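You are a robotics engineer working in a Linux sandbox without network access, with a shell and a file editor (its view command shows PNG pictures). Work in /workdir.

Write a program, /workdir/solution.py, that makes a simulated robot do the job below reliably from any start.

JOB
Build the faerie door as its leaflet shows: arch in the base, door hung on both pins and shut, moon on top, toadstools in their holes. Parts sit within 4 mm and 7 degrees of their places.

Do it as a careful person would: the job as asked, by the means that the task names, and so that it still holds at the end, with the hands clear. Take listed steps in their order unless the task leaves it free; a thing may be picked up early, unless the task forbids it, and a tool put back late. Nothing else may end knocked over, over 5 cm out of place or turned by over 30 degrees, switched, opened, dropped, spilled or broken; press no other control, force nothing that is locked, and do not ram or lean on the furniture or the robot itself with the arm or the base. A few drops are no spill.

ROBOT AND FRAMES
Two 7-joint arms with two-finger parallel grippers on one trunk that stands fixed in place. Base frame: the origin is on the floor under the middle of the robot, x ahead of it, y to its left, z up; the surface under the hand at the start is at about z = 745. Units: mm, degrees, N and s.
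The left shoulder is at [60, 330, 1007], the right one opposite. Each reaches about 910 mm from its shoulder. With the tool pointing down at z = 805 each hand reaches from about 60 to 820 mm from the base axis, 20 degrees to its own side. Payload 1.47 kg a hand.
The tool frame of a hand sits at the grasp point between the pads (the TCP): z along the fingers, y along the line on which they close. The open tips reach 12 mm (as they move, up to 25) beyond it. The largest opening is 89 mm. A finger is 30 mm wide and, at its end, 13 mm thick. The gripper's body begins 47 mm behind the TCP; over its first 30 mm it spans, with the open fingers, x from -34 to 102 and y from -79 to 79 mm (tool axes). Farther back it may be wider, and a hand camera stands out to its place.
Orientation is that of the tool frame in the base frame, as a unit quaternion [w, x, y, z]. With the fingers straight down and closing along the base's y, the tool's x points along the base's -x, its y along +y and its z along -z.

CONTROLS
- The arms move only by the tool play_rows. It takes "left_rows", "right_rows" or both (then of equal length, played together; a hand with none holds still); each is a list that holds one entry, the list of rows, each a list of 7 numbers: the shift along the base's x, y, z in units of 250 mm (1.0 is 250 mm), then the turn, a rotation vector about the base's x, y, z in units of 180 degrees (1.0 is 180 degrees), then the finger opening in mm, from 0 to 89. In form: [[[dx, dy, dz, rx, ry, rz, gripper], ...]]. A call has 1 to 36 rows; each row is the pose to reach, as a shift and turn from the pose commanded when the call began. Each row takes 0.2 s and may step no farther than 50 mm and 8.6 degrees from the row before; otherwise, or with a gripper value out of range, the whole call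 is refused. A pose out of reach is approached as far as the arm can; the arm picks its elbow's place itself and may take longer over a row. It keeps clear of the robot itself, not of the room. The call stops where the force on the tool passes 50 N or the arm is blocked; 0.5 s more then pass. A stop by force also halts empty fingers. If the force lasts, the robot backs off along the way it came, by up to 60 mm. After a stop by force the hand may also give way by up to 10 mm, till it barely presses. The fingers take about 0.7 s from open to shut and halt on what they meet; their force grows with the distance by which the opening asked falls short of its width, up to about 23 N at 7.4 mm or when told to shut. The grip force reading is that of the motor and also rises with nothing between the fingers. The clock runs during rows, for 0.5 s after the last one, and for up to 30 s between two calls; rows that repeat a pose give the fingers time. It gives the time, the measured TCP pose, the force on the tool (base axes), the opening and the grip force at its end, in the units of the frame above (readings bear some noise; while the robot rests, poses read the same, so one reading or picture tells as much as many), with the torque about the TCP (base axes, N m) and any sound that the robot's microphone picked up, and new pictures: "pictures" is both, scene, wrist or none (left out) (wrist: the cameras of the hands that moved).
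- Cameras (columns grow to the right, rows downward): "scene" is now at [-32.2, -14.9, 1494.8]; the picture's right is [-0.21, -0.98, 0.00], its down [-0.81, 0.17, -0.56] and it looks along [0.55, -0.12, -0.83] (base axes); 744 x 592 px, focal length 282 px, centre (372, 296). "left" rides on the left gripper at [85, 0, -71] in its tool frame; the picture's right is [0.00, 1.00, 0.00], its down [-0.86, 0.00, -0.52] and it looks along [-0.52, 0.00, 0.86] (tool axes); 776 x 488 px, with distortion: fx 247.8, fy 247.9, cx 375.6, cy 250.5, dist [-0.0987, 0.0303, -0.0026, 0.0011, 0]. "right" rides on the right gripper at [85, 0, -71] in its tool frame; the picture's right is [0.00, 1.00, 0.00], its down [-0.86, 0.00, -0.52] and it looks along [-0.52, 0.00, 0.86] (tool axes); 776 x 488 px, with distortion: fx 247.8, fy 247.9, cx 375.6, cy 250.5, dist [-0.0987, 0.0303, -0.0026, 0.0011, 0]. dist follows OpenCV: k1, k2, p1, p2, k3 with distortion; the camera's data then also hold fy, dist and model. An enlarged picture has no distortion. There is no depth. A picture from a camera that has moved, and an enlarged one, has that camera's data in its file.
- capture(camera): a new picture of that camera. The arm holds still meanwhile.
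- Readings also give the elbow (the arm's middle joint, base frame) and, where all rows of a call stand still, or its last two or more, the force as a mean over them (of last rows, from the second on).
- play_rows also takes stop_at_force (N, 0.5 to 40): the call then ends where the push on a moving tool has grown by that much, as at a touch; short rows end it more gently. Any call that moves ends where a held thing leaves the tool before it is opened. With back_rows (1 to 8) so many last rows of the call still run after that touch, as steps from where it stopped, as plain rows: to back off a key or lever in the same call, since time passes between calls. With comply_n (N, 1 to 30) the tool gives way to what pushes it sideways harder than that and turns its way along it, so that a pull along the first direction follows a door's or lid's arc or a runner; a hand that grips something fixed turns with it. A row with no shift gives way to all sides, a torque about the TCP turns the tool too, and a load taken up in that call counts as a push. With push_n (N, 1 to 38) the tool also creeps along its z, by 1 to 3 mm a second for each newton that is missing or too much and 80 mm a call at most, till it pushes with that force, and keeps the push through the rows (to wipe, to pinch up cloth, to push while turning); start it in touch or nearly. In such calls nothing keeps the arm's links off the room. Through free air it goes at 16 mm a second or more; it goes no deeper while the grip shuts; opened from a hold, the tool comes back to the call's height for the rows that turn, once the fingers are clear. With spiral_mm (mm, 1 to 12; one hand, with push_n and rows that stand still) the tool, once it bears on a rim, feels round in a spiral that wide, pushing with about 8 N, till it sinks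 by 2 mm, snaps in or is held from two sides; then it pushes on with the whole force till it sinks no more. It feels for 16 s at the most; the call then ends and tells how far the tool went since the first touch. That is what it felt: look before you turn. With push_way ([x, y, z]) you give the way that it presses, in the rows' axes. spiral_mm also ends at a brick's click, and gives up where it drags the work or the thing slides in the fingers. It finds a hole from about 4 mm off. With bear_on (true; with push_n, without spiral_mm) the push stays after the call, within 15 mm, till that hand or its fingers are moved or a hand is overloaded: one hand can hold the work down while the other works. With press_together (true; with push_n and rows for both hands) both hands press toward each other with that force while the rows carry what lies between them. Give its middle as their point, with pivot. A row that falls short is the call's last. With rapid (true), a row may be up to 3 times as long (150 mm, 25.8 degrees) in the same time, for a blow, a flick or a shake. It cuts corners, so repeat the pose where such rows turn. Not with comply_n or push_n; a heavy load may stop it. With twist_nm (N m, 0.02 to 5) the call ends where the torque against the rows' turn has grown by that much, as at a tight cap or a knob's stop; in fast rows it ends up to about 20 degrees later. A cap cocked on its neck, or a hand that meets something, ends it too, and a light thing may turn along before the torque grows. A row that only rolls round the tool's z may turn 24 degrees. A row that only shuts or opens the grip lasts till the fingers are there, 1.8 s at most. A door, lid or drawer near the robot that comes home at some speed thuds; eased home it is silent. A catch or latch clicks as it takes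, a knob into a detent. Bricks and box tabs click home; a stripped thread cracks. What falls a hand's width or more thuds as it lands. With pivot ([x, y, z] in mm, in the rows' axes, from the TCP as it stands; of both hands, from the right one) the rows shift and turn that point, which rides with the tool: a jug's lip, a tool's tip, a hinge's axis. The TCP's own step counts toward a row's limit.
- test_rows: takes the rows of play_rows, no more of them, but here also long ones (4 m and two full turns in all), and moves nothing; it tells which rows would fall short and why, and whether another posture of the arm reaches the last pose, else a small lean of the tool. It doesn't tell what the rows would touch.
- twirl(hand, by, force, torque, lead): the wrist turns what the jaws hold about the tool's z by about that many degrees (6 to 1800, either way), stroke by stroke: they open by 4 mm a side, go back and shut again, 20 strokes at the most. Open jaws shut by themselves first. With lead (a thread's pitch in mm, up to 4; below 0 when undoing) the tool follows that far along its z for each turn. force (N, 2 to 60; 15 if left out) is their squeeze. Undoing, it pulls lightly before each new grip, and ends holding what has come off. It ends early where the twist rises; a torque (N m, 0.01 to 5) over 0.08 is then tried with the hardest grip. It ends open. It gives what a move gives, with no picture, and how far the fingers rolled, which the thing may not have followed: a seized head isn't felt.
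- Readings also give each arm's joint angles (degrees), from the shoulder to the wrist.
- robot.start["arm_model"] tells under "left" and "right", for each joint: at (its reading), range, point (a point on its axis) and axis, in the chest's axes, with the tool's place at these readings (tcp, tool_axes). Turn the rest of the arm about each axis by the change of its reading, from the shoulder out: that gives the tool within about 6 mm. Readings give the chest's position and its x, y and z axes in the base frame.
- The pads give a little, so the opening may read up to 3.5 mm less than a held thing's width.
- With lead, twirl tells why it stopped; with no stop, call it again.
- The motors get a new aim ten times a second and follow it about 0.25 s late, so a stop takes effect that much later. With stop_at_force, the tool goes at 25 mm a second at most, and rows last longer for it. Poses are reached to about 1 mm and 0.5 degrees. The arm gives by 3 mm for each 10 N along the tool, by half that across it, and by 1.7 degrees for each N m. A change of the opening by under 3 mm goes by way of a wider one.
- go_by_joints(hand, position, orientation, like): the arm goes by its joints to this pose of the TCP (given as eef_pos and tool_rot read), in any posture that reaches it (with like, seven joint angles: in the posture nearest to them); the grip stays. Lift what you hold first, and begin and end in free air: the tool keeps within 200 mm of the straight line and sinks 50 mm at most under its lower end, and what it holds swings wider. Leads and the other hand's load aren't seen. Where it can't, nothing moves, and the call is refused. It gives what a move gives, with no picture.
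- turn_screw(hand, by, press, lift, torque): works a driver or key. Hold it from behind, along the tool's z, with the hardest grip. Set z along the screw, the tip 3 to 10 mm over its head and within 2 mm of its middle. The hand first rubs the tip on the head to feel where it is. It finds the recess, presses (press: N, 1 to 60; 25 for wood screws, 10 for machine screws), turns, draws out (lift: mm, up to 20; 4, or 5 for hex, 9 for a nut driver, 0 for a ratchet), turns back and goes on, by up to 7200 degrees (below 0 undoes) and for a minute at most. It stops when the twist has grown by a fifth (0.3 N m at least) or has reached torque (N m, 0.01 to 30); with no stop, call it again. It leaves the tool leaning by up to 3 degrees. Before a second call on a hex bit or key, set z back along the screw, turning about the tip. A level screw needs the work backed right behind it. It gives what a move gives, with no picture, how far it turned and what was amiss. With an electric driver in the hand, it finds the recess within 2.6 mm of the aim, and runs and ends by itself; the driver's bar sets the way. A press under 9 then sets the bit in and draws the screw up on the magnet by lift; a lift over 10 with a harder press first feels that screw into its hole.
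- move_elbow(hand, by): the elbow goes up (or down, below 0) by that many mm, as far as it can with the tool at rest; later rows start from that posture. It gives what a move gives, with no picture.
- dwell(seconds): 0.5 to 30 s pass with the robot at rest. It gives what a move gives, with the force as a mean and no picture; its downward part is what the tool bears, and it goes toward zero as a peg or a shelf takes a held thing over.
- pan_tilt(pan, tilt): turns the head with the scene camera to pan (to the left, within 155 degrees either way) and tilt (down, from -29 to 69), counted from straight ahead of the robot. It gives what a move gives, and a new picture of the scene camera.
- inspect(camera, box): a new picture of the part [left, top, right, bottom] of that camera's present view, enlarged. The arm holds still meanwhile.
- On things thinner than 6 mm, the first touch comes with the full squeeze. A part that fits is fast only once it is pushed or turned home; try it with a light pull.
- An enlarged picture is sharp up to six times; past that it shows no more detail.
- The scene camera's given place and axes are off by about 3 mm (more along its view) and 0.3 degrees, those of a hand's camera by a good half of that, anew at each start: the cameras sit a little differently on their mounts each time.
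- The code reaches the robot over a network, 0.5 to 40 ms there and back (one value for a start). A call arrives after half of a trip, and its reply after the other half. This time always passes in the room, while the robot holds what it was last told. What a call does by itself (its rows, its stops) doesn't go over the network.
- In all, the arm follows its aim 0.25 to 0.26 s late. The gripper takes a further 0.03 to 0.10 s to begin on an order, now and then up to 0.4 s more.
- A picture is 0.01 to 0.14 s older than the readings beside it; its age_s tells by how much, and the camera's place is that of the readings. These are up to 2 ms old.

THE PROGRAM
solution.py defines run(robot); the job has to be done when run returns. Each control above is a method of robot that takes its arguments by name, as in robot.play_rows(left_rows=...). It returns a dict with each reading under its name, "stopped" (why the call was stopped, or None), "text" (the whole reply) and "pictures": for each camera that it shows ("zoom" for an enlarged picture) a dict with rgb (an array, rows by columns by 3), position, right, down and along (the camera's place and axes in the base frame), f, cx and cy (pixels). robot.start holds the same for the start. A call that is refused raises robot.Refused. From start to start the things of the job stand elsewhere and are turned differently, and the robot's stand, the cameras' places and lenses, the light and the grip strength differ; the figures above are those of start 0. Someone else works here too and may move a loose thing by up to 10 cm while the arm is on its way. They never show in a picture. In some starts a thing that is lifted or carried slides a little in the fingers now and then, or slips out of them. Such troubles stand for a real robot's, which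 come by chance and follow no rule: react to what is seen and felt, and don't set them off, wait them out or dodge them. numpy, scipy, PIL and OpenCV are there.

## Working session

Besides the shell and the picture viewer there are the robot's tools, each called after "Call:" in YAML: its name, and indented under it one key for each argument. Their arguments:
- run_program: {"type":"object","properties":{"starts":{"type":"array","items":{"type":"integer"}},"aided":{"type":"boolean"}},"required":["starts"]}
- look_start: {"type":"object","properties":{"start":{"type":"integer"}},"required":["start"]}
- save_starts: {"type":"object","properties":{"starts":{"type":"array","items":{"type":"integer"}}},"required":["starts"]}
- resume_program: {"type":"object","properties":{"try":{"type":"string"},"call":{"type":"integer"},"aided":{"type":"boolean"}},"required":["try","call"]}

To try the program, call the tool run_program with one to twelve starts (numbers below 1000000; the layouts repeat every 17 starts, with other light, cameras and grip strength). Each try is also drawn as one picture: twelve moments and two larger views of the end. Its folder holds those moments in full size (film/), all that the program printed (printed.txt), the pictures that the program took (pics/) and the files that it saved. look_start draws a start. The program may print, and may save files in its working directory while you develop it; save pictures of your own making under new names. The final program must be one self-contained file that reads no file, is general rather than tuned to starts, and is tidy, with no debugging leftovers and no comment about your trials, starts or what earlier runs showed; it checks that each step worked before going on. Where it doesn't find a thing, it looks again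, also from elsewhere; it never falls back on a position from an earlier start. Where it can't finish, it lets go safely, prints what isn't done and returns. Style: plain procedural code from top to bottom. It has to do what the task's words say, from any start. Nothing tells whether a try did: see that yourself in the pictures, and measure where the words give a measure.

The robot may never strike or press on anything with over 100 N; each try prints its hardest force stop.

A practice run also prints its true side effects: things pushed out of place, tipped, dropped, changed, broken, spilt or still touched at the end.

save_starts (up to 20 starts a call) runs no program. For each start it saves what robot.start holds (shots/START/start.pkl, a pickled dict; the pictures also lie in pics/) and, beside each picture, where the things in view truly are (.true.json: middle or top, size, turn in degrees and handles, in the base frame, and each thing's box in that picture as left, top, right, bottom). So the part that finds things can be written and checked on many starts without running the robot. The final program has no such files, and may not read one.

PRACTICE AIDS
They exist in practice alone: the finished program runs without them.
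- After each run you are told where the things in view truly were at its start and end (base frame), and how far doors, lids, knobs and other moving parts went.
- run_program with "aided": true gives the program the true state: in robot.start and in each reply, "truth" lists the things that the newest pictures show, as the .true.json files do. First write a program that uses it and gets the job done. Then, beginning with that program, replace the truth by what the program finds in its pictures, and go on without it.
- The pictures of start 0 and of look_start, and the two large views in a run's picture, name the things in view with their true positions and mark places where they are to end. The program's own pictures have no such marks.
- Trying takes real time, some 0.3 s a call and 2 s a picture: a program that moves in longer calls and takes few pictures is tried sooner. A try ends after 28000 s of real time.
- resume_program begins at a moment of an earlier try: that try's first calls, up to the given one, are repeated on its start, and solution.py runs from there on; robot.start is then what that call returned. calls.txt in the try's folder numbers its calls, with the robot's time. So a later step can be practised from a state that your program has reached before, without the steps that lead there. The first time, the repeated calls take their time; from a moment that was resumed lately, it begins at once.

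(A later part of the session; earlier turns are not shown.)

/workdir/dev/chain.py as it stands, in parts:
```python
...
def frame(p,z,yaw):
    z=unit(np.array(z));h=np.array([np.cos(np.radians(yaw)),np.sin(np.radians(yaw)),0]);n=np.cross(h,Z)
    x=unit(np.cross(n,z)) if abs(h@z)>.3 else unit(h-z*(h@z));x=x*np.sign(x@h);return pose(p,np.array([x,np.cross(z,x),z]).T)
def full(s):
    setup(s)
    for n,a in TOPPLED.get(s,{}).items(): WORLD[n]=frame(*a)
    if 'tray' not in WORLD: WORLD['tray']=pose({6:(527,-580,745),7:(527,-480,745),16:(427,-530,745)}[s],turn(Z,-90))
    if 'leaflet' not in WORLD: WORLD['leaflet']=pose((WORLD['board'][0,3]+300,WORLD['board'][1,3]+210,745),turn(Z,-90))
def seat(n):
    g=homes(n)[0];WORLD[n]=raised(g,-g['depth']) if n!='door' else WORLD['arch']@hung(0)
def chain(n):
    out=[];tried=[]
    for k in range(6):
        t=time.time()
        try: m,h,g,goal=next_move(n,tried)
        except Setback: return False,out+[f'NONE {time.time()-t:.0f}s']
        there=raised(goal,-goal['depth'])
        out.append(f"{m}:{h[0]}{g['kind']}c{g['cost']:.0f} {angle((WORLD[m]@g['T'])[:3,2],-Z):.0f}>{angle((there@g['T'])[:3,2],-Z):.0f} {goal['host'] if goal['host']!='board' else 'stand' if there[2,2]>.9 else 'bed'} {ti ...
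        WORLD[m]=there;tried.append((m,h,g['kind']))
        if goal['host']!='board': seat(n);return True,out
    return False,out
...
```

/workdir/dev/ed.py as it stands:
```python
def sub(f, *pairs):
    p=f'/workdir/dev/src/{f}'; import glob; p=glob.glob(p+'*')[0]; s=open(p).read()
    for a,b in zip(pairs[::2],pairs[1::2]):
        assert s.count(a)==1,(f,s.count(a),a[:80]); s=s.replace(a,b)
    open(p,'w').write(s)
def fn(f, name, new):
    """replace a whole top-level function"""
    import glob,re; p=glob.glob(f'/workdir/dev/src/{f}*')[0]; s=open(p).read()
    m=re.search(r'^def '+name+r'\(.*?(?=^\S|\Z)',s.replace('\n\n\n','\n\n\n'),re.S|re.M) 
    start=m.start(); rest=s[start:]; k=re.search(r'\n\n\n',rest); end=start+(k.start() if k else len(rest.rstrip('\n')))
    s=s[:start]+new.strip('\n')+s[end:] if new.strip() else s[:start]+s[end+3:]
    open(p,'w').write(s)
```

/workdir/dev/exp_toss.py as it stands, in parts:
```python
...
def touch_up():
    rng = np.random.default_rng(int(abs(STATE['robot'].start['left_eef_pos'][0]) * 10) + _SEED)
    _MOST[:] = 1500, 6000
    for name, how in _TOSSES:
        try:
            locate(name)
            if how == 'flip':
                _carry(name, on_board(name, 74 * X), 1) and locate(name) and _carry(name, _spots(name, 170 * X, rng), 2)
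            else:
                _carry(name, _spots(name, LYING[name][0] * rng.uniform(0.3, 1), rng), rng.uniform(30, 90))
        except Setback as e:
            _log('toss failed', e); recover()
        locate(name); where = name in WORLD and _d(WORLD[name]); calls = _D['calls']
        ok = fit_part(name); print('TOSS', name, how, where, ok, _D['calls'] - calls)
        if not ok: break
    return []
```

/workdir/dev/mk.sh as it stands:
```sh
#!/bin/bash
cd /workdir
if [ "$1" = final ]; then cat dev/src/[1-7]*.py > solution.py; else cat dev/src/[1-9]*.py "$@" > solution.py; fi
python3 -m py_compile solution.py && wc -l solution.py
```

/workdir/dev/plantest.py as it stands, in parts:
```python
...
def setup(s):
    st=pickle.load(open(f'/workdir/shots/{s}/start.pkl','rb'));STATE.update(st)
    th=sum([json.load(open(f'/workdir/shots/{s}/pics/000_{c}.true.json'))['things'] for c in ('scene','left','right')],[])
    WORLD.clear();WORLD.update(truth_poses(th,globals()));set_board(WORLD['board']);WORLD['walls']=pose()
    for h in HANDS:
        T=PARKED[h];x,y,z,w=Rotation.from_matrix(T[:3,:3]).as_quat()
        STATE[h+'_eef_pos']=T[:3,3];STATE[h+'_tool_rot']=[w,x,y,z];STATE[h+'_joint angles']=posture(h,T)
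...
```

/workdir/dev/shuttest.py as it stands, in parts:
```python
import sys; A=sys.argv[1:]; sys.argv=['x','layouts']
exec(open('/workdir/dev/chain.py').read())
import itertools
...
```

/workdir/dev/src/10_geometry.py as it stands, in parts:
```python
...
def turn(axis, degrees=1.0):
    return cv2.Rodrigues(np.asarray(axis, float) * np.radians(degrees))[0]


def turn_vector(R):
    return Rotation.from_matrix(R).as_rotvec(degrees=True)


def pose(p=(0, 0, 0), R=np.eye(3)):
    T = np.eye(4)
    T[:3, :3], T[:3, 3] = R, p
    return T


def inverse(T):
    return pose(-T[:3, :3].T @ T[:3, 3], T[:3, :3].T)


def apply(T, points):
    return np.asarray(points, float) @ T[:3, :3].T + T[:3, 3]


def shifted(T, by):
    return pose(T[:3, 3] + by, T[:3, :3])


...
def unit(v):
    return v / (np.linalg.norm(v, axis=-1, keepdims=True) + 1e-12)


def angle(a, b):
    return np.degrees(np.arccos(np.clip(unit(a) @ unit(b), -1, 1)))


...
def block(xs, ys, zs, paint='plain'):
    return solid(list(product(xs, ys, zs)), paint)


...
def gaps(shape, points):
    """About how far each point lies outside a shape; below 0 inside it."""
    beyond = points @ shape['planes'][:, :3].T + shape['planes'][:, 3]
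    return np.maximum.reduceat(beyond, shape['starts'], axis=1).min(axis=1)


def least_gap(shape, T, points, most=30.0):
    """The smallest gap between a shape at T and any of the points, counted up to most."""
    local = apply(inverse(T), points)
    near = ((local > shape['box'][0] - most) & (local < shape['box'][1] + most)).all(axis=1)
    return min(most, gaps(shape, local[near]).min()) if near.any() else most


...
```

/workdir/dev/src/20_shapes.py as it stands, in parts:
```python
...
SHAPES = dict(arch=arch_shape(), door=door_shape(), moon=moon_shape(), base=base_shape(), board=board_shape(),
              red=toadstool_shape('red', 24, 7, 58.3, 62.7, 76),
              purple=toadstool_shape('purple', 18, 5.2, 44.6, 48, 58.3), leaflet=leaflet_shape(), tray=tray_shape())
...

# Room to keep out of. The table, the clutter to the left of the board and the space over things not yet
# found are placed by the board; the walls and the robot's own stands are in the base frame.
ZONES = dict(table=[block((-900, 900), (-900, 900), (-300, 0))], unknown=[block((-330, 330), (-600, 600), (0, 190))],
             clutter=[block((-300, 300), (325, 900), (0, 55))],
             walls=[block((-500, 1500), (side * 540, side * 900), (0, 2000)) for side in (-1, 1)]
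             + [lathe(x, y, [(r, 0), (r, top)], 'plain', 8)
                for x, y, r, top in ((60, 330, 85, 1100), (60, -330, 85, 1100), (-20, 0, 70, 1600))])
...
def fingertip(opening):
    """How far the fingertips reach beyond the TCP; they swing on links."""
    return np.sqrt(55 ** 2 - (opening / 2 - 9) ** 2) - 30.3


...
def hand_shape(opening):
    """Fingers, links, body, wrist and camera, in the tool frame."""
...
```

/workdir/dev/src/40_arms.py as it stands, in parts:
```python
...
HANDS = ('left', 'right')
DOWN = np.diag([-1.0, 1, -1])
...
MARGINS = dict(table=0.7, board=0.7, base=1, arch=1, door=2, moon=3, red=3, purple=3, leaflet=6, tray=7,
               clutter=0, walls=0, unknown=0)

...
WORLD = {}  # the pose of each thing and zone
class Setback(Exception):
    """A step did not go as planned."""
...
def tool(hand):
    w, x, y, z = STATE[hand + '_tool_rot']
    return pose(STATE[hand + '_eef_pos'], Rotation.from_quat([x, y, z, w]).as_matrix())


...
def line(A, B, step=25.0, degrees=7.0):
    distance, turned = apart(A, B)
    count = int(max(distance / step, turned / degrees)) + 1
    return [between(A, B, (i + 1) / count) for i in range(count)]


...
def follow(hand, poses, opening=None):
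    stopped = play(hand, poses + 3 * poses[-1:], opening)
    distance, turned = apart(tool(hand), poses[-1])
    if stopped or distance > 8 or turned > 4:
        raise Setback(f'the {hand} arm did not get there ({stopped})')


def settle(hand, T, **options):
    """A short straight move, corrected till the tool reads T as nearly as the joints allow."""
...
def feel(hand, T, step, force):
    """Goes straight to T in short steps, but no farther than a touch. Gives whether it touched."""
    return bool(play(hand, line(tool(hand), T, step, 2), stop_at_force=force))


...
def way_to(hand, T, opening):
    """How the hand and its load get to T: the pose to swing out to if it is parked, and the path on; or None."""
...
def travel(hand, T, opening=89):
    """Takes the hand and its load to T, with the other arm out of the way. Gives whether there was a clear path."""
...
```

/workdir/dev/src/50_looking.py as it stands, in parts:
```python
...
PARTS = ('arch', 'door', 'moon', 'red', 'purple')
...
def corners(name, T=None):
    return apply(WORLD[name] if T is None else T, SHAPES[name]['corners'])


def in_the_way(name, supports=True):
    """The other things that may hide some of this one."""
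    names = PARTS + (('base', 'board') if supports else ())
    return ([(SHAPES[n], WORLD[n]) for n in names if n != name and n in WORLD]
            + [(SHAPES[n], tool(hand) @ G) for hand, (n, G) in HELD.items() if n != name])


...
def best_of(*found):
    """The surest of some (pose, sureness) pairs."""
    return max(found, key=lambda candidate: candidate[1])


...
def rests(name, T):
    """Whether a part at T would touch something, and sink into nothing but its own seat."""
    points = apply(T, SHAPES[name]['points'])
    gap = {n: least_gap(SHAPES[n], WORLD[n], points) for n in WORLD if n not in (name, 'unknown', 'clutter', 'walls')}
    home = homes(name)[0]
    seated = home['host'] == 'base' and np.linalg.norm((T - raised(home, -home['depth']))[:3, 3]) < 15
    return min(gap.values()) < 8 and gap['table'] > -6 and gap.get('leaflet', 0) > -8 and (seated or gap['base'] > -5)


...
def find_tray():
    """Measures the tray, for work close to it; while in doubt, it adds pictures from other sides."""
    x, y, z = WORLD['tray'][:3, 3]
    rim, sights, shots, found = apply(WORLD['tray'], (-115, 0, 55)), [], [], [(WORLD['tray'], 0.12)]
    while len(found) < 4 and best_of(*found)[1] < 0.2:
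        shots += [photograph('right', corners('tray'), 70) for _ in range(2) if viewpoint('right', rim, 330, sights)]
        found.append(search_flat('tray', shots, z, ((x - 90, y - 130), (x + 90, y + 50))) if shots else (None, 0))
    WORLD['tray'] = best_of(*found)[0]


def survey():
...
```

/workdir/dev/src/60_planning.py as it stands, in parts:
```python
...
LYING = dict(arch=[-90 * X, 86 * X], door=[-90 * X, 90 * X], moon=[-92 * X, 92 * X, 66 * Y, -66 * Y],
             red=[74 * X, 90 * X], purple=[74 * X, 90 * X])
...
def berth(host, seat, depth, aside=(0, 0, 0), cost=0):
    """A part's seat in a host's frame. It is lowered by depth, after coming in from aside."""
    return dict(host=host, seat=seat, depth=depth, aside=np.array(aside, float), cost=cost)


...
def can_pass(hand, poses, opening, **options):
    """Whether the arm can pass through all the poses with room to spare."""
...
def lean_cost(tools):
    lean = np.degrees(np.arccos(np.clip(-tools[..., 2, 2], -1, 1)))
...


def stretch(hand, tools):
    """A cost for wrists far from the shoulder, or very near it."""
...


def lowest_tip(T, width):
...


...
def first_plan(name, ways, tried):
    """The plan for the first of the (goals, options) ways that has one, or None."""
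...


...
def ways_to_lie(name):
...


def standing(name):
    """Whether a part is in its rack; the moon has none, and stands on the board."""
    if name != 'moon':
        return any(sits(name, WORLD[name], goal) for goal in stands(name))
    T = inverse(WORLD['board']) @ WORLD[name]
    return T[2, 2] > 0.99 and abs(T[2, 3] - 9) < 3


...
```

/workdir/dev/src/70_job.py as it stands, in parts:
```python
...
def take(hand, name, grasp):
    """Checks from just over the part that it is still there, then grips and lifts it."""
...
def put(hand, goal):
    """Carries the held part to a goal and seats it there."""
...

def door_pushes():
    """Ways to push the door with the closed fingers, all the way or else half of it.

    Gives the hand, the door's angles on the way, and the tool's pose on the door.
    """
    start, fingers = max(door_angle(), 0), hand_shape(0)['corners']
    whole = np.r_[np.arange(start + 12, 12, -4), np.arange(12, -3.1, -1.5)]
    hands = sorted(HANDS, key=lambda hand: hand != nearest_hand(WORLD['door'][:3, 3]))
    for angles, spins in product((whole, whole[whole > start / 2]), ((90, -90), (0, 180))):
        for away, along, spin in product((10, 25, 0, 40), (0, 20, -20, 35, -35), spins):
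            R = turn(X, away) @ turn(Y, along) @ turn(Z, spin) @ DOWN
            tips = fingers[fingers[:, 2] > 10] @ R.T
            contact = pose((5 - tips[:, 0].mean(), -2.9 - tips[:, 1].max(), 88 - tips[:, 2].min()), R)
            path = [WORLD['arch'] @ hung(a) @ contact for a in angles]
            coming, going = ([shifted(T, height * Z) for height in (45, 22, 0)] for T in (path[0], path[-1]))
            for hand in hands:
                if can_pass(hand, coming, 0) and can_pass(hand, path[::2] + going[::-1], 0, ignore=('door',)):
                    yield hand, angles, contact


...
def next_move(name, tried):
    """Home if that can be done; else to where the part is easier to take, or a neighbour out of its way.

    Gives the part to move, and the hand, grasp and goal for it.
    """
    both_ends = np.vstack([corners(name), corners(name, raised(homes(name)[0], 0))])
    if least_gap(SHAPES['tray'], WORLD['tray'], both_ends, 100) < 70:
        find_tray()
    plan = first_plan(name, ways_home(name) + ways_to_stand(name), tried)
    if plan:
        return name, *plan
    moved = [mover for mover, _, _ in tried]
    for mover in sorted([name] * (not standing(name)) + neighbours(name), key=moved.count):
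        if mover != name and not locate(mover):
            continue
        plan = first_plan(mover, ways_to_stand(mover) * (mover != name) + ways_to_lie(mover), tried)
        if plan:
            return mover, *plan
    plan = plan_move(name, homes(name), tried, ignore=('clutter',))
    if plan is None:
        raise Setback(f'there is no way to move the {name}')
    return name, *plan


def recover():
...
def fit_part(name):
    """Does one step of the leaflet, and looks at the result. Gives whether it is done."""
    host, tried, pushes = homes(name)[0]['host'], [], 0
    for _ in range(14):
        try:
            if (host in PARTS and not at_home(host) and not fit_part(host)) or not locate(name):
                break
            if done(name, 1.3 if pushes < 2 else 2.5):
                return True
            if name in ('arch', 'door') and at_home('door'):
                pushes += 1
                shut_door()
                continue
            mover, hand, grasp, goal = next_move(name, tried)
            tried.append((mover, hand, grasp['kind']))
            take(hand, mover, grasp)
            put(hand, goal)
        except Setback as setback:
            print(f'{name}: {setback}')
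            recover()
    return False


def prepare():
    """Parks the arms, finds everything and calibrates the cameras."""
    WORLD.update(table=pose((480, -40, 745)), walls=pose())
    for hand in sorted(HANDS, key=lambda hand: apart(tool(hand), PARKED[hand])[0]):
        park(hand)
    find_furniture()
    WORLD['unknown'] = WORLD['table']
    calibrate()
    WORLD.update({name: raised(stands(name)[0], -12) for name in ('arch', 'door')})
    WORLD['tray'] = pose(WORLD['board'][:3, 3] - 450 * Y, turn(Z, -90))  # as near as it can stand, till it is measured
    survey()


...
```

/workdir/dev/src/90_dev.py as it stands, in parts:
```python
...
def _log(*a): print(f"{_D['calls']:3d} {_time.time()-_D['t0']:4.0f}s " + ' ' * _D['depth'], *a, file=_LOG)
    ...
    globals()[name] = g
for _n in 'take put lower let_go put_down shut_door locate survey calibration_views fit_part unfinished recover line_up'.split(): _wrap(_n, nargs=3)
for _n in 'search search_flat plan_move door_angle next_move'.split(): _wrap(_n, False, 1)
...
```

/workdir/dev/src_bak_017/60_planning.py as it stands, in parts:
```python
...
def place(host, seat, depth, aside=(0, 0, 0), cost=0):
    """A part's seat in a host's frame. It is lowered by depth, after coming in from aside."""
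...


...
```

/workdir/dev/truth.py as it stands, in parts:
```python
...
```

```bash
cd /workdir && cat > dev/mc.py <<'E'
"""offline: parts dropped and rolled against things.  mc.py first count [only,these]"""
import sys; ARGS=sys.argv[1:]; sys.argv=['x','layouts']
exec(open('/workdir/dev/chain.py').read())
def locate(name): return True
def scatter(n,rng):
    gapof=lambda T,skip=():min((least_gap(SHAPES[m],WORLD[m],apply(T,SHAPES[n]['points'])),m) for m in WORLD if m not in (n,'clutter','walls','right_wall',*skip))
    for _ in range(500):
        L={'red':[74*X]*4+[160*X],'purple':[74*X]*4+[160*X]}.get(n,LYING[n]+LYING[n][:2]);R=turn(Z,rng.uniform(0,360))@turn(L[rng.integers(len(L))])
        origin=(WORLD[n][:3,3]+(WORLD['base'][:3,3]-WORLD[n][:3,3])*rng.uniform(0,1))*(1,1,0)+Z*WORLD['board'][2,3]
        xy=origin+rng.normal(0,70 if 'round' in SHAPES[n] else 45,3)*(1,1,0)
        if xy[0]<WORLD['tray'][0,3]-205: continue
        T=pose(xy+100*Z-R@SHAPES[n]['middle'],R)
        for i in range(150):
            g=gapof(T)[0]
            if g<.2: break
            T=shifted(T,-Z*max(g,.2))
        c=apply(T,SHAPES[n]['middle']);low=corners(n,T)[:,2].min()
        sup=min(gaps(SHAPES[m],apply(inverse(WORLD[m]),[(c[0],c[1],low)]))[0] for m in ('table','board','base'))
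        if not(g>-1 and sup<1.5): continue
        way=turn(Z,rng.uniform(0,360))@X
        if 'round' in SHAPES[n]:
            for i in range(int(rng.uniform(0,50))):
                U=shifted(T,2*way);c=apply(U,SHAPES[n]['middle'])
                if gapof(shifted(U,Z*1.5))[0]<0.8 or c[0]<WORLD['tray'][0,3]-205 or min(gaps(SHAPES[m],apply(inverse(WORLD[m]),[(c[0],c[1],low)]))[0] for m in ('table','board','base'))>1.5: break
                T=U
        return T,gapof(T,('table','board'))
def case(k):
    rng=np.random.default_rng(k);full(k%17);n=('moon','red','purple','moon','red','purple','door','arch')[k%8]
    if 'right_wall' in SHAPES: WORLD['right_wall']=pose(min(-540,WORLD['tray'][1,3]-110)*Y)
    for m in PARTS[:PARTS.index(n)]: seat(m)
    if n not in WORLD: return None,None
    WORLD[n],near=scatter(n,rng);return n,near
if ARGS:
  for k in (map(int,ARGS[2].split(',')) if len(ARGS)>2 else range(int(ARGS[0]),int(ARGS[0])+int(ARGS[1]))):
    n,near=case(k)
    if not n: continue
    B=inverse(WORLD['board'])@WORLD[n];p=apply(B,SHAPES[n]['middle'])
    ok,o=chain(n);print(k,'L',k%17,n,p.round(),B[2,:3].round(1),f'{near[1]} {near[0]:.0f}','OK ' if ok else 'FAIL',' | '.join(o),flush=True)
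E
export OMP_NUM_THREADS=1 OPENBLAS_NUM_THREADS=1; (timeout 560 python3 dev/mc.py 0 80 > /tmp/mc_a.txt 2>&1 &) ; timeout 560 python3 dev/mc.py 80 80 > /tmp/mc_b.txt 2>&1; cat /tmp/mc_[ab].txt | grep -c OK; cat /tmp/mc_[ab].txt | grep -v OK | cut -c1-150
```

```text
128
28 L 11 red [195.  24.  62.] [0.  1.  0.3] base 0 FAIL NONE 36s
29 L 12 purple [134. -48.  28.] [0.  1.  0.3] base 8 FAIL NONE 28s
32 L 15 moon [  3. -45.  16.] [ 0.  1. -0.] base 7 FAIL NONE 5s
42 L 8 purple [373.  86.  19.] [0.  1.  0.3] tray 6 FAIL NONE 23s
53 L 2 purple [-16. 152.  19.] [0.  1.  0.3] leaflet 24 FAIL NONE 35s
59 L 8 moon [ 96. 157.   7.] [ 0. -1. -0.] arch 30 FAIL red:r(0,-10,0)c0 10>10 stand 6s | NONE 5s
64 L 13 moon [-176.  188.    7.] [ 0.  1. -0.] leaflet 17 FAIL NONE 5s
67 L 16 moon [104.  -1.  24.] [0.9 0.  0.4] base 5 FAIL red:l(0,0,0)c0 0>0 stand 5s | red:r(0,-40,0)c0 40>34 bed 5s | NONE 4s
90 L 5 purple [137. 126.  56.] [0.  1.  0.3] base 0 FAIL NONE 35s
93 L 8 purple [175.  23.  56.] [0.  1.  0.3] base 0 FAIL NONE 24s
94 L 9 door [164.  83.  40.] [ 0. -1.  0.] base 0 FAIL NONE 1s
104 L 2 moon [-30.  76.  16.] [ 0. -1. -0.] base 15 FAIL purple:r(0,10,0)c0 10>10 stand 6s | NONE 4s
107 L 5 moon [265.  74.   7.] [ 0.  1. -0.] base 4 FAIL NONE 3s
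117 L 15 purple [119.  71.  56.] [0.  1.  0.3] base 0 FAIL NONE 44s
121 L 2 red [126. 102.  62.] [0.  1.  0.3] base 0 FAIL NONE 29s
133 L 14 purple [ 51. 177.  19.] [0.  1.  0.3] base 10 FAIL NONE 28s
134 L 15 door [-38. -11.  12.] [ 0. -1.  0.] base 1 FAIL NONE 1s
142 L 6 door [115.  85.  40.] [ 0. -1.  0.] base 0 FAIL NONE 1s
144 L 8 moon [ 94. 119.  16.] [ 0. -1. -0.] base 2 FAIL red:r(0,-10,0)c0 10>10 stand 6s | NONE 3s
157 L 4 purple [119. 130.  47.] [ 0.   0.3 -0.9] base 0 FAIL NONE 28s
```

```bash
cd /workdir && rm -rf dev/src_bak_027 && cp -r dev/src dev/src_bak_027 && cat > /tmp/e.py <<'E'
exec(open('/workdir/dev/ed.py').read())
sub('20','''# Room to keep out of. The table, the clutter to the left of the board and the space over things not yet
# found are placed by the board; the walls and the robot's own stands are in the base frame.
''','''# Room to keep out of. The table, the clutter to the left of the board and the space over things not yet found are
# placed by the board, and the wall by the tray; the bounds (the far left, the robot's stands) are in the base frame.
''','''             clutter=[block((-300, 300), (325, 900), (0, 55))],
             walls=[block((-500, 1500), (side * 540, side * 900), (0, 2000)) for side in (-1, 1)]
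''','''             clutter=[block((-300, 300), (325, 900), (0, 55))], wall=[block((-500, 1500), (-900, -540), (0, 2000))],
             bounds=[block((-500, 1500), (540, 900), (0, 2000))]
''')
sub('40','clutter=0, walls=0, unknown=0)','clutter=0, wall=0, bounds=0, unknown=0)')
sub('50','''    WORLD['tray'] = best_of(*found)[0]
''','''    WORLD['tray'] = best_of(*found)[0]
    WORLD['wall'] = pose(Y * min(0, WORLD['tray'][1, 3] + 430))  # the wall is no nearer than the tray's far side
''','''    gap = {n: least_gap(SHAPES[n], WORLD[n], points) for n in WORLD if n not in (name, 'unknown', 'clutter', 'walls')}
''','''    gap = {n: least_gap(SHAPES[n], WORLD[n], points) for n in ('table', *things_beside(name))}
''','''def in_the_way(name, supports=True):''','''def things_beside(name):
    return [n for n in WORLD if n != name and n not in ZONES]


def in_the_way(name, supports=True):''')
sub('70',"WORLD.update(table=pose((480, -40, 745)), walls=pose())","WORLD.update(table=pose((480, -40, 745)), wall=pose(), bounds=pose())")
fn('60','on_board','''def openness(name, spots):
    """How far each of some level spots is from the other things that rise over it; tall things count as nearer."""
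    taken = np.vstack([apply(WORLD[n], SHAPES[n]['points']) for n in things_beside(name)]) - spots[0, 2] * Z
    taken = taken[taken[:, 2] > 3]
    return (np.linalg.norm(spots[:, None, :2] - taken[:, :2], axis=2) - 0.3 * taken[:, 2]).min(axis=1)


def on_board(name, lean):
    """The roomiest spots on the board for a part that leans so, best with its top towards the robot."""
    R, spots = turn(lean), np.array(list(product(range(-170, 171, 34), range(-100, 101, 25), (9,))))
    middle, lowest = R @ SHAPES[name]['middle'], (SHAPES[name]['corners'] @ R.T)[:, 2].min()
    clear = openness(name, apply(WORLD['board'], spots))
    return [berth('board', pose(spots[i], turn(Z, spin)) @ pose((-middle[0], -middle[1], -lowest), R), 0,
                  cost=0.15 * (clear.max() - clear[i]) + 6 * (1 + (turn(Z, spin) @ R)[1, 2]))
            for i in np.argsort(-clear)[:10] for spin in range(0, 360, 30)]
''')
sub('60','''def standing(name):''','''def slides(name, foot):
    """The level shifts that take a loose part freely to a more open place, and not towards the table's edge.

    Gives each with what it gains.
    """
    points, board, found = apply(WORLD[name], SHAPES[name]['points']) + 4 * Z, WORLD['board'][:3, 3], []

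    def gap(shift):
        return min(least_gap(SHAPES[n], WORLD[n], points + shift, 1) for n in things_beside(name))

    least = gap(0) - 3
    for bearing in range(0, 360, 15):
        shifts = np.outer(range(0, 81, 10), turn(Z, bearing) @ X)
        worth = openness(name, foot + shifts) - 0.2 * np.linalg.norm(foot + shifts - board, axis=1)
        free = np.cumprod([gap(s) > least and s[0] > min(-1, board[0] - 110 - foot[0]) for s in shifts])
        best = np.argmax(np.where(free, worth, -np.inf)[2:]) + 2
        if free[best] and worth[best] > worth[0]:
            found.append((shifts[best], worth[best] - worth[0]))
    return found


def shoves(name):
    """Ways to slide a loose part with the closed fingers: the hand, the tool's pose behind the part, and the shift."""
    points, fingers, options = apply(WORLD[name], SHAPES[name]['points']), hand_shape(0), []
    foot = np.r_[apply(WORLD[name], SHAPES[name]['middle'])[:2], points[:, 2].min()]
    leans = [0 * X] + [lean * turn(Z, bearing) @ X for lean in (20, 40) for bearing in range(0, 360, 45)]
    for (shift, gain), lean, spin in product(slides(name, foot), leans, range(0, 360, 90)):
        R = turn(lean) @ turn(Z, np.degrees(np.arctan2(shift[1], shift[0])) + spin) @ DOWN
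        T = pose(foot - fingertip(0) * R[:, 2], R)
        for height, hand in product((2.5, 12, 22, 31), HANDS):
            inside = shifted(T, Z * (foot[2] + height - lowest_tip(T, 0)))
            cost = lean_cost(T) + stretch(hand, T) + 0.4 * height + 6 * (spin % 180 == 0) - gain
            options.append((cost, hand, inside, shift))
    for cost, hand, behind, shift in sorted(options, key=lambda option: option[0])[:4000]:
        if cost == np.inf or least_gap(fingers, behind, points) > -2:
            continue
        while (gap := least_gap(fingers, behind, points)) < 4.5:
            behind = shifted(behind, -max(5 - gap, 2) * unit(shift))
        sweep = line(behind, shifted(behind, shift + 5 * unit(shift)), 12)
        coming, going = ([T @ pose((0, 0, -back)) for back in (0, 30, 60)] for T in (behind, sweep[-1]))
        if can_pass(hand, coming, 0) and can_pass(hand, sweep + going, 0, ignore=(name,)):
            yield hand, behind, shift


def standing(name):''')
sub('70','''    Gives the part to move, and the hand, grasp and goal for it.
''','''    Gives the part to move, and the hand, grasp and goal for it; or None.
''','''    if plan is None:
        raise Setback(f'there is no way to move the {name}')
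    return name, *plan
''','''    return plan and (name, *plan)
''','''            mover, hand, grasp, goal = next_move(name, tried)
''','''            move = next_move(name, tried)
            if move is None:
                shove(name)
                continue
            mover, hand, grasp, goal = move
''','''def door_pushes():''','''def shove(name):
    """Slides a part that cannot be gripped where it lies to a more open place."""
    for hand, behind, shift in () if standing(name) else shoves(name):
        if travel(hand, behind @ pose((0, 0, -60)), 0):
            settle(hand, behind @ pose((0, 0, -50)))
            if not feel(hand, behind, 4, 4):
                feel(hand, shifted(behind, shift + 5 * unit(shift)), 4, 5)
                WORLD[name] = shifted(WORLD[name], (tool(hand) - behind)[:3, 3] - 5 * unit(shift))
            off = shifted(tool(hand), -3 * unit(shift))
            return follow(hand, [off] + line(off, off @ pose((0, 0, -60)), 10))
    raise Setback(f'there is no way to move the {name}')


def door_pushes():''')
E
python3 /tmp/e.py; python3 --version; grep -n "walls" dev/src/*.py
sed -i "s/WORLD\['walls'\]=pose()/WORLD.update(wall=pose(),bounds=pose())/" dev/plantest.py
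python3 - <<'E'
s=open('/workdir/dev/chain.py').read()
s=s.replace("""        try: m,h,g,goal=next_move(n,tried)
        except Setback: return False,out+[f'NONE {time.time()-t:.0f}s']
""","""        mv=next_move(n,tried)
        if mv is None:
            t=time.time();sh=next((s for s in shoves(n) if way_to(s[0],s[1]@pose((0,0,-60)),0)),None)
            if sh is None: return False,out+[f'NONE {time.time()-t:.0f}s']
            out.append(f"SHOVE {sh[0][0]} lean{angle(sh[1][:3,2],-Z):.0f} {(inverse(WORLD['board'])[:3,:3]@sh[2])[:2].round()} {time.time()-t:.0f}s")
            WORLD[n]=fall(n,shifted(WORLD[n],sh[2]));continue
        m,h,g,goal=mv
""").replace("range(6):","range(8):").replace("'clutter','walls'","'clutter','wall','bounds'")
s=s.replace("def chain(n):","""def fall(n,T):
    c=apply(T,SHAPES[n]['middle']);low=corners(n,T)[:,2].min()
    if min(gaps(SHAPES[m],apply(inverse(WORLD[m]),[(c[0],c[1],low)]))[0] for m in ('table','board','base'))<3: return T
    under=min((low-2-d for d in np.arange(0,60,.5) if min(gaps(SHAPES[m],apply(inverse(WORLD[m]),[(c[0],c[1],low-2-d)]))[0] for m in ('table','board','base'))>0),default=low)
    T=shifted(T,Z*(under-low));off=unit((c-WORLD['base' if low>WORLD['board'][2,3]+20 else 'board'][:3,3])*(1,1,0))
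    for _ in range(60):
        if min(least_gap(SHAPES[m],WORLD[m],apply(T,SHAPES[n]['points'])+1.5*Z) for m in ('board','base'))>.5: break
        T=shifted(T,2*off)
    return T
def chain(n):""")
open('/workdir/dev/chain.py','w').write(s)
s=open('/workdir/dev/mc.py').read()
s=s.replace("'clutter','walls','right_wall'","'clutter','wall','bounds'").replace("if 'right_wall' in SHAPES: WORLD['right_wall']=pose(min(-540,WORLD['tray'][1,3]-110)*Y)","WORLD['wall']=pose(Y*min(0,WORLD['tray'][1,3]+430))")
open('/workdir/dev/mc.py','w').write(s)
E
export OMP_NUM_THREADS=1 OPENBLAS_NUM_THREADS=1; (timeout 560 python3 dev/mc.py 0 0 28,29,32,42,53,59,64,67,90,93 > /tmp/mc_c.txt 2>&1 &) ; timeout 560 python3 dev/mc.py 0 0 94,104,107,117,121,133,134,142,144,157 > /tmp/mc_d.txt 2>&1; sleep 20; cat /tmp/mc_[cd].txt | cut -c1-260
```

```text
Python 3.13.15
28 L 11 red [195.  24.  62.] [0.  1.  0.3] base 0 OK  SHOVE l lean20 [-68. -42.] 5s | red:l(0,-50,180)c4 35>50 base 3s
29 L 12 purple [134. -48.  28.] [0.  1.  0.3] base 8 OK  SHOVE r lean0 [-74.  31.] 1s | purple:r(0,-40,180)c2 34>40 base 3s
32 L 15 moon [  3. -45.  16.] [ 0.  1. -0.] base 7 OK  SHOVE l lean0 [-49.  12.] 2s | moon:r(2,-70,0)c26 22>70 arch 1s
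42 L 8 purple [373.  86.  19.] [0.  1.  0.3] tray 6 FAIL SHOVE r lean20 [ -0. -20.] 19s | NONE 23s
53 L 2 purple [-16. 152.  19.] [0.  1.  0.3] leaflet 24 OK  SHOVE r lean0 [31. 39.] 1s | purple:r(0,80,0)c2 16>80 base 4s
59 L 8 moon [ 96. 157.   7.] [ 0. -1. -0.] arch 30 OK  red:r(0,-10,0)c0 10>10 stand 7s | SHOVE r lean0 [-52.  30.] 3s | moon:r(2,40,180)c24 52>40 arch 1s
64 L 13 moon [-176.  188.    7.] [ 0.  1. -0.] leaflet 17 OK  SHOVE l lean0 [80.  6.] 0s | SHOVE l lean20 [ 59. -11.] 1s | SHOVE l lean0 [80.  6.] 0s | moon:r(2,-80,180)c25 12>80 arch 1s
67 L 16 moon [104.  -1.  24.] [0.9 0.  0.4] base 5 OK  red:l(0,0,0)c0 0>0 stand 6s | red:r(0,-40,0)c0 40>34 bed 7s | SHOVE l lean20 [80. -0.] 1s | moon:r(1,20,180)c19 46>20 arch 1s
90 L 5 purple [137. 126.  56.] [0.  1.  0.3] base 0 FAIL NONE 19s
93 L 8 purple [175.  23.  56.] [0.  1.  0.3] base 0 FAIL NONE 22s
94 L 9 door [164.  83.  40.] [ 0. -1.  0.] base 0 FAIL NONE 4s
104 L 2 moon [-30.  76.  16.] [ 0. -1. -0.] base 15 OK  purple:r(0,10,0)c0 10>10 stand 9s | SHOVE r lean0 [-8. 80.] 1s | moon:r(2,90,180)c14 2>2 bed 3s | moon:l(2,70,180)c22 22>70 arch 2s
107 L 5 moon [265.  74.   7.] [ 0.  1. -0.] base 4 OK  SHOVE r lean0 [ -8. -29.] 4s | SHOVE r lean0 [39. 10.] 2s | moon:r(2,-40,0)c27 52>40 arch 1s
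117 L 15 purple [119.  71.  56.] [0.  1.  0.3] base 0 OK  SHOVE r lean40 [ 70. -39.] 19s | purple:r(0,-70,0)c1 4>4 bed 39s | purple:l(0,-40,180)c2 34>40 base 4s
121 L 2 red [126. 102.  62.] [0.  1.  0.3] base 0 OK  SHOVE r lean40 [75. 29.] 26s | red:r(0,-50,180)c4 35>50 base 4s
133 L 14 purple [ 51. 177.  19.] [0.  1.  0.3] base 10 OK  SHOVE l lean20 [ 0. 70.] 6s | purple:l(0,-70,180)c2 15>70 base 4s
134 L 15 door [-38. -11.  12.] [ 0. -1.  0.] base 1 FAIL NONE 1s
142 L 6 door [115.  85.  40.] [ 0. -1.  0.] base 0 OK  SHOVE r lean20 [80. -0.] 3s | door:l(1,50,180)c40 40>50 stand 1s | door:r(0,0,0)c4 0>0 arch 0s
144 L 8 moon [ 94. 119.  16.] [ 0. -1. -0.] base 2 OK  red:r(0,-10,0)c0 10>10 stand 5s | SHOVE r lean20 [-80.   0.] 3s | moon:r(2,70,0)c22 22>70 arch 1s
157 L 4 purple [119. 130.  47.] [ 0.   0.3 -0.9] base 0 FAIL NONE 27s
```

```bash
cd /workdir && cat > /tmp/t.py <<'E'
import sys; sys.argv=['x']
exec(open('/workdir/dev/mc.py').read())
from collections import Counter
for k in (42,90,93,94,134,157):
    n,near=case(k);pts=apply(WORLD[n],SHAPES[n]['points']);foot=np.r_[apply(WORLD[n],SHAPES[n]['middle'])[:2],pts[:,2].min()]
    B=inverse(WORLD['base'])@WORLD[n]
    print(k,n,'foot',foot.round(),'in base',apply(B,SHAPES[n]['middle']).round(),B[:3,2].round(1),'base yaw',turn_vector(WORLD['base'][:3,:3])[2].round(),{m:round(least_gap(SHAPES[m],WORLD[m],pts),1) for m in things_beside(n) if least_gap(SHAPES[m],WORLD[m],pts)<20})
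    print('   slides',[(round(np.degrees(np.arctan2(s[1],s[0]))),round(np.linalg.norm(s)),round(g)) for s,g in slides(n,foot)])
    C=Counter();orig=can_pass
    def can_pass(hand,poses,opening,**o):
        r=orig(hand,poses,opening,**o)
        if not r:
            for T in poses:
                w=why(hand,T,opening,ignore=o.get('ignore',()))
                bad=('reach',) if w=='no posture' else tuple(m for m,v in w[1].items() if v<0)
                if bad: C[(len(poses)>3,*bad)]+=1;break
        return r
    if k!=42 or 1: print('   ',next(shoves(n),None) is not None,C.most_common(7))
    can_pass=orig
E
sed -i 's/\[:4000\]/[:4000]/' dev/src/60_planning.py; export OMP_NUM_THREADS=1 OPENBLAS_NUM_THREADS=1; timeout 570 python3 /tmp/t.py 2>&1 | cut -c1-420
```

```text
42 purple foot [ 545. -496.  744.] in base [225.  83.   9.] [ 0.3 -0.9  0.3] base yaw -97.0 {'tray': np.float64(5.7)}
   slides [(0, 30, 0), (15, 80, 20), (30, 80, 43), (45, 80, 64), (60, 80, 79), (75, 70, 77), (90, 60, 72), (105, 60, 70), (120, 70, 74), (135, 80, 70), (150, 80, 50), (165, 80, 27), (180, 20, 4)]
    True [((False, 'tray'), 1679), ((False, 'reach'), 498), ((False, 'tray', 'wall'), 106), ((False, 'moon', 'tray'), 34), ((False, 'arch', 'moon', 'tray'), 14), ((False, 'base', 'arch', 'moon', 'tray'), 1)]
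90 purple foot [ 550. -184.  782.] in base [19. 40. 47.] [-0.9 -0.4  0.3] base yaw -44.0 {'base': np.float64(0.0), 'arch': np.float64(2.3), 'door': np.float64(1.8)}
   slides [(30, 80, 74), (45, 80, 77), (60, 80, 81), (75, 80, 75), (90, 80, 70), (105, 80, 64), (120, 80, 57), (135, 30, 10)]
    False [((False, 'arch', 'door', 'moon'), 1229), ((False, 'reach'), 1041), ((False, 'arch', 'door', 'red'), 212), ((False, 'arch', 'door'), 189), ((False, 'arch', 'door', 'red', 'moon'), 182), ((False, 'arch'), 80), ((False, 'door', 'red'), 30)]
93 purple foot [ 482. -298.  782.] in base [36. -3. 47.] [1.  0.  0.3] base yaw -97.0 {'base': np.float64(0.0), 'arch': np.float64(10.0), 'door': np.float64(2.8), 'red': np.float64(14.4)}
   slides [(90, 80, 27), (105, 80, 43), (120, 80, 57), (135, 80, 69), (150, 80, 67), (165, 80, 53), (180, 80, 39), (-165, 80, 25), (-150, 20, 1), (-90, 80, 21), (-75, 60, 16)]
    False [((False, 'arch', 'door', 'moon'), 1098), ((False, 'reach'), 1058), ((False, 'arch', 'door', 'moon', 'red'), 349), ((False, 'arch', 'door'), 236), ((False, 'arch', 'door', 'red'), 178), ((False, 'red'), 101), ((False, 'arch', 'red'), 92)]
94 door foot [602. -95. 782.] in base [-22. -28.  31.] [-0.5 -0.8  0. ] base yaw -22.0 {'base': np.float64(0.0), 'arch': np.float64(2.0)}
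   slides [(-165, 80, 60), (-150, 80, 66), (-135, 80, 70), (-120, 80, 69), (-105, 80, 65), (-90, 80, 58), (-75, 80, 48), (-60, 80, 36), (-45, 80, 21), (-30, 80, 4)]
    False [((False, 'arch'), 89), ((False, 'reach'), 17), ((True, 'arch'), 2)]
134 door foot [411.  19. 754.] in base [  33. -110.    2.] [-0.9  0.4  0. ] base yaw -154.0 {'base': np.float64(0.6), 'board': np.float64(0.0)}
   slides [(150, 20, 4), (165, 20, 8), (180, 40, 13), (-165, 70, 17)]
    False [((False, 'base'), 18), ((False, 'base', 'arch'), 18), ((False, 'board'), 12), ((False, 'reach'), 5), ((False, 'base', 'arch', 'board'), 4), ((False, 'arch', 'board'), 3)]
157 purple foot [598. -65. 782.] in base [ 40. -10.  37.] [ 0.3  0.1 -0.9] base yaw -9.0 {'base': np.float64(0.0), 'arch': np.float64(16.7), 'door': np.float64(9.4), 'red': np.float64(8.2)}
   slides [(15, 80, 28), (30, 80, 23), (165, 80, 5), (180, 80, 20), (-165, 80, 34), (-150, 80, 46), (-135, 80, 57), (-120, 80, 47), (-105, 80, 35), (-90, 80, 24)]
    False [((False, 'arch', 'door', 'moon'), 1192), ((False, 'reach'), 1016), ((False, 'arch', 'door', 'moon', 'red'), 734), ((False, 'arch', 'door', 'red'), 203), ((False, 'red'), 168), ((False, 'arch', 'door'), 147), ((False, 'arch', 'red'), 99)]
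```

```bash
cd /workdir && cat > /tmp/e.py <<'E'
exec(open('/workdir/dev/ed.py').read())
fn('60','shoves','''def shoves(name):
    """Ways to slide a loose part with the closed fingers: the hand, the tool's pose behind the part, and the shift."""
    points, others, fingers, options = apply(WORLD[name], SHAPES[name]['points']), surroundings(name), hand_shape(0), []
    foot = np.r_[apply(WORLD[name], SHAPES[name]['middle'])[:2], points[:, 2].min()]
    leans = [0 * X] + [lean * turn(Z, bearing) @ X for lean in (20, 40, 55) for bearing in range(0, 360, 45)]
    for (shift, gain), lean, spin in product(slides(name, foot), leans, range(0, 360, 90)):
        heading = turn(Z, np.degrees(np.arctan2(shift[1], shift[0])))
        T = pose(foot, turn(lean) @ heading @ turn(Z, spin) @ DOWN) @ pose((0, 0, -fingertip(0)))
        cost, rise = lean_cost(T) + 6 * (spin % 180 == 0) - gain, foot[2] - lowest_tip(T, 0)
        options += [(cost + abs(aside) + 0.4 * height, shifted(T, heading @ (0, aside, rise + height)), shift)
                    for aside, height in product((0, -12, 12), (2.5, 12, 22, 31))]
    for _, behind, shift in sorted(options, key=lambda option: option[0]):
        gap = least_gap(fingers, behind, points, 5)
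        if gap > -1.5:
            continue
        while gap < 4.5:
            behind = shifted(behind, -max(5 - gap, 2) * unit(shift))
            gap = least_gap(fingers, behind, points, 5)
        if least_gap(fingers, behind, others, 1) < 1:
            continue
        sweep = line(behind, shifted(behind, shift + 5 * unit(shift)), 12)
        coming, going = ([T @ pose((0, 0, -back)) for back in (0, 30, 60)] for T in (behind, sweep[-1]))
        for hand in sorted(HANDS, key=lambda hand: stretch(hand, behind)):
            if can_pass(hand, coming, 0) and can_pass(hand, sweep + going, 0, ignore=(name,)):
                yield hand, behind, shift
''')
sub('60','''def openness(name, spots):''','''def surroundings(name):
    """Points on all the things but this one."""
    return np.vstack([apply(WORLD[n], SHAPES[n]['points']) for n in things_beside(name)])


def openness(name, spots):''','''    taken = np.vstack([apply(WORLD[n], SHAPES[n]['points']) for n in things_beside(name)]) - spots[0, 2] * Z
''','''    taken = surroundings(name) - spots[0, 2] * Z
''')
E
python3 /tmp/e.py; export OMP_NUM_THREADS=1 OPENBLAS_NUM_THREADS=1; (timeout 570 python3 dev/mc.py 0 0 42,90,93,117 > /tmp/mc_c.txt 2>&1 &) ; timeout 570 python3 dev/mc.py 0 0 94,134,157,121,64 > /tmp/mc_d.txt 2>&1; while pgrep -f mc.py >/dev/null; do sleep 3; done; cat /tmp/mc_[cd].txt | cut -c1-260
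```

```text
42 L 8 purple [373.  86.  19.] [0.  1.  0.3] tray 6 OK  SHOVE r lean20 [-21.  77.] 23s | purple:r(0,-70,0)c4 29>4 bed 9s | purple:l(0,-40,180)c2 34>40 base 2s
90 L 5 purple [137. 126.  56.] [0.  1.  0.3] base 0 FAIL NONE 25s
93 L 8 purple [175.  23.  56.] [0.  1.  0.3] base 0 FAIL NONE 39s
117 L 15 purple [119.  71.  56.] [0.  1.  0.3] base 0 OK  SHOVE r lean40 [ 70. -39.] 9s | purple:r(0,-70,0)c1 4>4 bed 25s | purple:l(0,-40,180)c2 34>40 base 2s
94 L 9 door [164.  83.  40.] [ 0. -1.  0.] base 0 OK  SHOVE r lean40 [ 21. -77.] 3s | purple:l(0,-40,0)c2 40>34 bed 50s | door:l(1,40,180)c40 50>40 stand 1s | door:l(0,0,0)c4 0>0 arch 1s
134 L 15 door [-38. -11.  12.] [ 0. -1.  0.] base 1 OK  SHOVE l lean0 [  1. -40.] 0s | door:r(1,50,180)c40 40>50 stand 1s | door:r(0,0,0)c4 0>0 arch 0s
157 L 4 purple [119. 130.  47.] [ 0.   0.3 -0.9] base 0 FAIL NONE 41s
121 L 2 red [126. 102.  62.] [0.  1.  0.3] base 0 OK  SHOVE r lean40 [75. 29.] 20s | red:r(0,-50,180)c4 35>50 base 3s
64 L 13 moon [-176.  188.    7.] [ 0.  1. -0.] leaflet 17 OK  SHOVE l lean0 [80.  6.] 0s | SHOVE r lean0 [ 59. -11.] 0s | SHOVE l lean0 [80.  6.] 0s | moon:r(2,-80,180)c25 12>80 arch 1s
```

```bash
cd /workdir && sed -i 's/for lean in (20, 40, 55) for bearing in range(0, 360, 45)/for lean in (20, 40, 55, 70) for bearing in range(0, 360, 30)/' dev/src/60_planning.py; export OMP_NUM_THREADS=1 OPENBLAS_NUM_THREADS=1; (timeout 570 python3 dev/mc.py 0 0 90,157 > /tmp/mc_c.txt 2>&1 &) ; timeout 570 python3 dev/mc.py 0 0 93,42 > /tmp/mc_d.txt 2>&1; while pgrep -f "dev/mc.py 0" >/dev/null; do sleep 3; done; cat /tmp/mc_[cd].txt | cut -c1-260; cat dev/exp_drop.py dev/exp_toss.py; cat /tmp/cfg.py
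```

```text
90 L 5 purple [137. 126.  56.] [0.  1.  0.3] base 0 FAIL NONE 50s
157 L 4 purple [119. 130.  47.] [ 0.   0.3 -0.9] base 0 FAIL NONE 82s
93 L 8 purple [175.  23.  56.] [0.  1.  0.3] base 0 FAIL NONE 77s
42 L 8 purple [373.  86.  19.] [0.  1.  0.3] tray 6 OK  SHOVE r lean20 [-40.  69.] 28s | purple:r(0,-60,180)c1 14>60 base 3s


# ======== practice: let go of some parts once in mid-carry
_DROP = set(_DROPS)
_follow = follow
def follow(hand, poses, opening=None):
    import sys
    if hand in HELD and HELD[hand][0] in _DROP and sys._getframe(1).f_code.co_name == 'travel':
        name = HELD[hand][0]; _DROP.discard(name)
        rng = np.random.default_rng(int(abs(STATE['robot'].start['left_eef_pos'][0]) * 10) + len(name) + _SEED)
        k = max(1, int(len(poses) * rng.uniform(0, 0.95)))
        play(hand, poses[:k]); _log('DROP', name, k, len(poses), _d(tool(hand) @ HELD[hand][1])); HELD.pop(hand)
        play(hand, [tool(hand)] * 2 + poses[k:k + 3], min(89, STATE[hand + '_grip_width'] + 8))
        raise Setback(f'the {name} was let go')
    return _follow(hand, poses, opening)
_fit_part = fit_part
def fit_part(name):
    ok = _fit_part(name)
    if name == _LAST or not ok: raise RuntimeError(f'practice over {name} {ok}')
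    return ok


# ======== practice: after the job, take a part out again and leave it somewhere awkward
def _carry(name, goals, height):
    plan = plan_move(name, goals, [])
    if not plan: return False
    hand, grasp, goal = plan
    take(hand, name, grasp)
    if not travel(hand, carrying(hand, raised(goal, max(height, 22)))): raise Setback('no path')
    if height < 22: feel(hand, carrying(hand, raised(goal, height)), 3, 4)
    _log('TOSS', name, _d(tool(hand) @ HELD[hand][1])); HELD.pop(hand)
    set_grip(hand, min(89, STATE[hand + '_grip_width'] + 30)); go_up(hand)
    return True
def _spots(name, lean, rng):
    R = turn(lean); middle, lowest = R @ SHAPES[name]['middle'], (SHAPES[name]['corners'] @ R.T)[:, 2].min()
    return [berth('board', pose((x, y, 9), turn(Z, spin)) @ pose((-middle[0], -middle[1], -lowest), R), 0, cost=8 * i)
            for i, (x, y) in enumerate(rng.uniform((-220, -130), (220, 130), (8, 2))) for spin in range(0, 360, 45)]
def touch_up():
    rng = np.random.default_rng(int(abs(STATE['robot'].start['left_eef_pos'][0]) * 10) + _SEED)
    _MOST[:] = 1500, 6000
    for name, how in _TOSSES:
        try:
            locate(name)
            if how == 'flip':
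                _carry(name, on_board(name, 74 * X), 1) and locate(name) and _carry(name, _spots(name, 170 * X, rng), 2)
            else:
                _carry(name, _spots(name, LYING[name][0] * rng.uniform(0.3, 1), rng), rng.uniform(30, 90))
        except Setback as e:
            _log('toss failed', e); recover()
        locate(name); where = name in WORLD and _d(WORLD[name]); calls = _D['calls']
        ok = fit_part(name); print('TOSS', name, how, where, ok, _D['calls'] - calls)
        if not ok: break
    return []
_SEED=0;_TOSSES=[('red','flip'),('purple','flip'),('red','drop'),('red','drop'),('red','flip')]
```

```bash
cd /workdir && sed -i 's/for lean in (20, 40, 55, 70) for bearing in range(0, 360, 30)/for lean in (20, 40, 55) for bearing in range(0, 360, 45)/' dev/src/60_planning.py && cat > dev/exp_wedge.py <<'E'


# ======== practice: before a part's step, lay it down and push it against the base or the tray
_WEDGE = ['moon', 'red', 'purple']
_fit_part, _slides = fit_part, slides
def _towards(name, foot):
    pts = apply(WORLD[name], SHAPES[name]['points']) + 3 * Z; out = []
    for b in range(0, 360, 15):
        way = turn(Z, b) @ X
        for mm in range(0, 150, 3):
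            g = {n: least_gap(SHAPES[n], WORLD[n], pts + mm * way, 3) for n in things_beside(name)}
            n = min(g, key=g.get)
            if g[n] < 1.5:
                if n in ('base', 'tray') and mm > 3: out.append((mm * way, 100 - 0.5 * mm))
                break
    return out
def fit_part(name):
    global slides
    if name in _WEDGE:
        _WEDGE.remove(name)
        try:
            locate(name)
            if WORLD[name][2, 2] > 0.9:
                plan = first_plan(name, ways_to_lie(name), [])
                if plan: take(plan[0], name, plan[1]); put(plan[0], plan[2]); locate(name)
            slides = _towards; _log('WEDGE', name); shove(name)
        except Setback as e:
            _log('wedge failed', e); recover()
        slides = _slides
    return _fit_part(name)
E
grep -n "_wrap" dev/src/90_dev.py; sed -i "s/shut_door/shut_door shove/" dev/src/90_dev.py; grep -n "shove" dev/src/90_dev.py; cat dev/stat.py; dev/mk.sh dev/exp_wedge.py
```

```text
23:def _wrap(name, enter=True, nargs=3):
36:for _n in 'take put lower let_go put_down shut_door locate survey calibration_views fit_part unfinished recover line_up'.split(): _wrap(_n, nargs=3)
37:for _n in 'search search_flat plan_move door_angle next_move'.split(): _wrap(_n, False, 1)
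36:for _n in 'take put lower let_go put_down shut_door shove locate survey calibration_views fit_part unfinished recover line_up'.split(): _wrap(_n, nargs=3)
"""per run: the lowerings, slides and setbacks"""
import sys,re,glob
for d in sorted(glob.glob(f'/workdir/runs/{sys.argv[1]}_start*')):
    L=open(d+'/log.txt').read().split('\n');out=[];cur=None;part=''
    for l in L:
        w=l.split()
        if len(w)<3: continue
        if w[2]=='take': part=w[4];out.append('|'+part+':'+w[3][0]+re.sub(' ','',re.search(r'\(.*?\)',l).group(0)))
        if w[2]=='put' and 'board' in l: out.append('toboard')
        if w[2]=='lower' and w[3]!='->': cur=[]
        elif w[2]=='lower': out.append(('ok' if w[4]=='True' else 'MISS')+'['+' '.join(cur)+']');cur=None
        elif w[2]=='play' and cur is not None: cur.append(('S' if 'SPIRAL' in l else '')+re.search(r' e \[(.*?)\]',l).group(1).split()[2])
        elif w[2]=='hold':
            s=[float(v) for v in re.search(r'shift \[(.*?)\]',l).group(1).split()];t=[float(v) for v in re.search(r'turn \[(.*?)\]',l).group(1).split()]
            if max(map(abs,s))>2.5 or max(map(abs,t))>3.5: out.append(f'slid({max(map(abs,s)):.0f}mm,{max(map(abs,t)):.0f}d)')
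        elif w[2]=='!!': out.append('!!'+' '.join(w[4:]));cur=None
        elif w[2] in('shut_door','survey','put_down') and len(w)<5: out.append(w[2])
        elif w[2]=='unfinished' and len(w)>3: out.append('left'+w[4])
    print(d.split('/')[-1],' '.join(out)[:int(sys.argv[2]) if len(sys.argv)>2 else 900])
2037 solution.py
```

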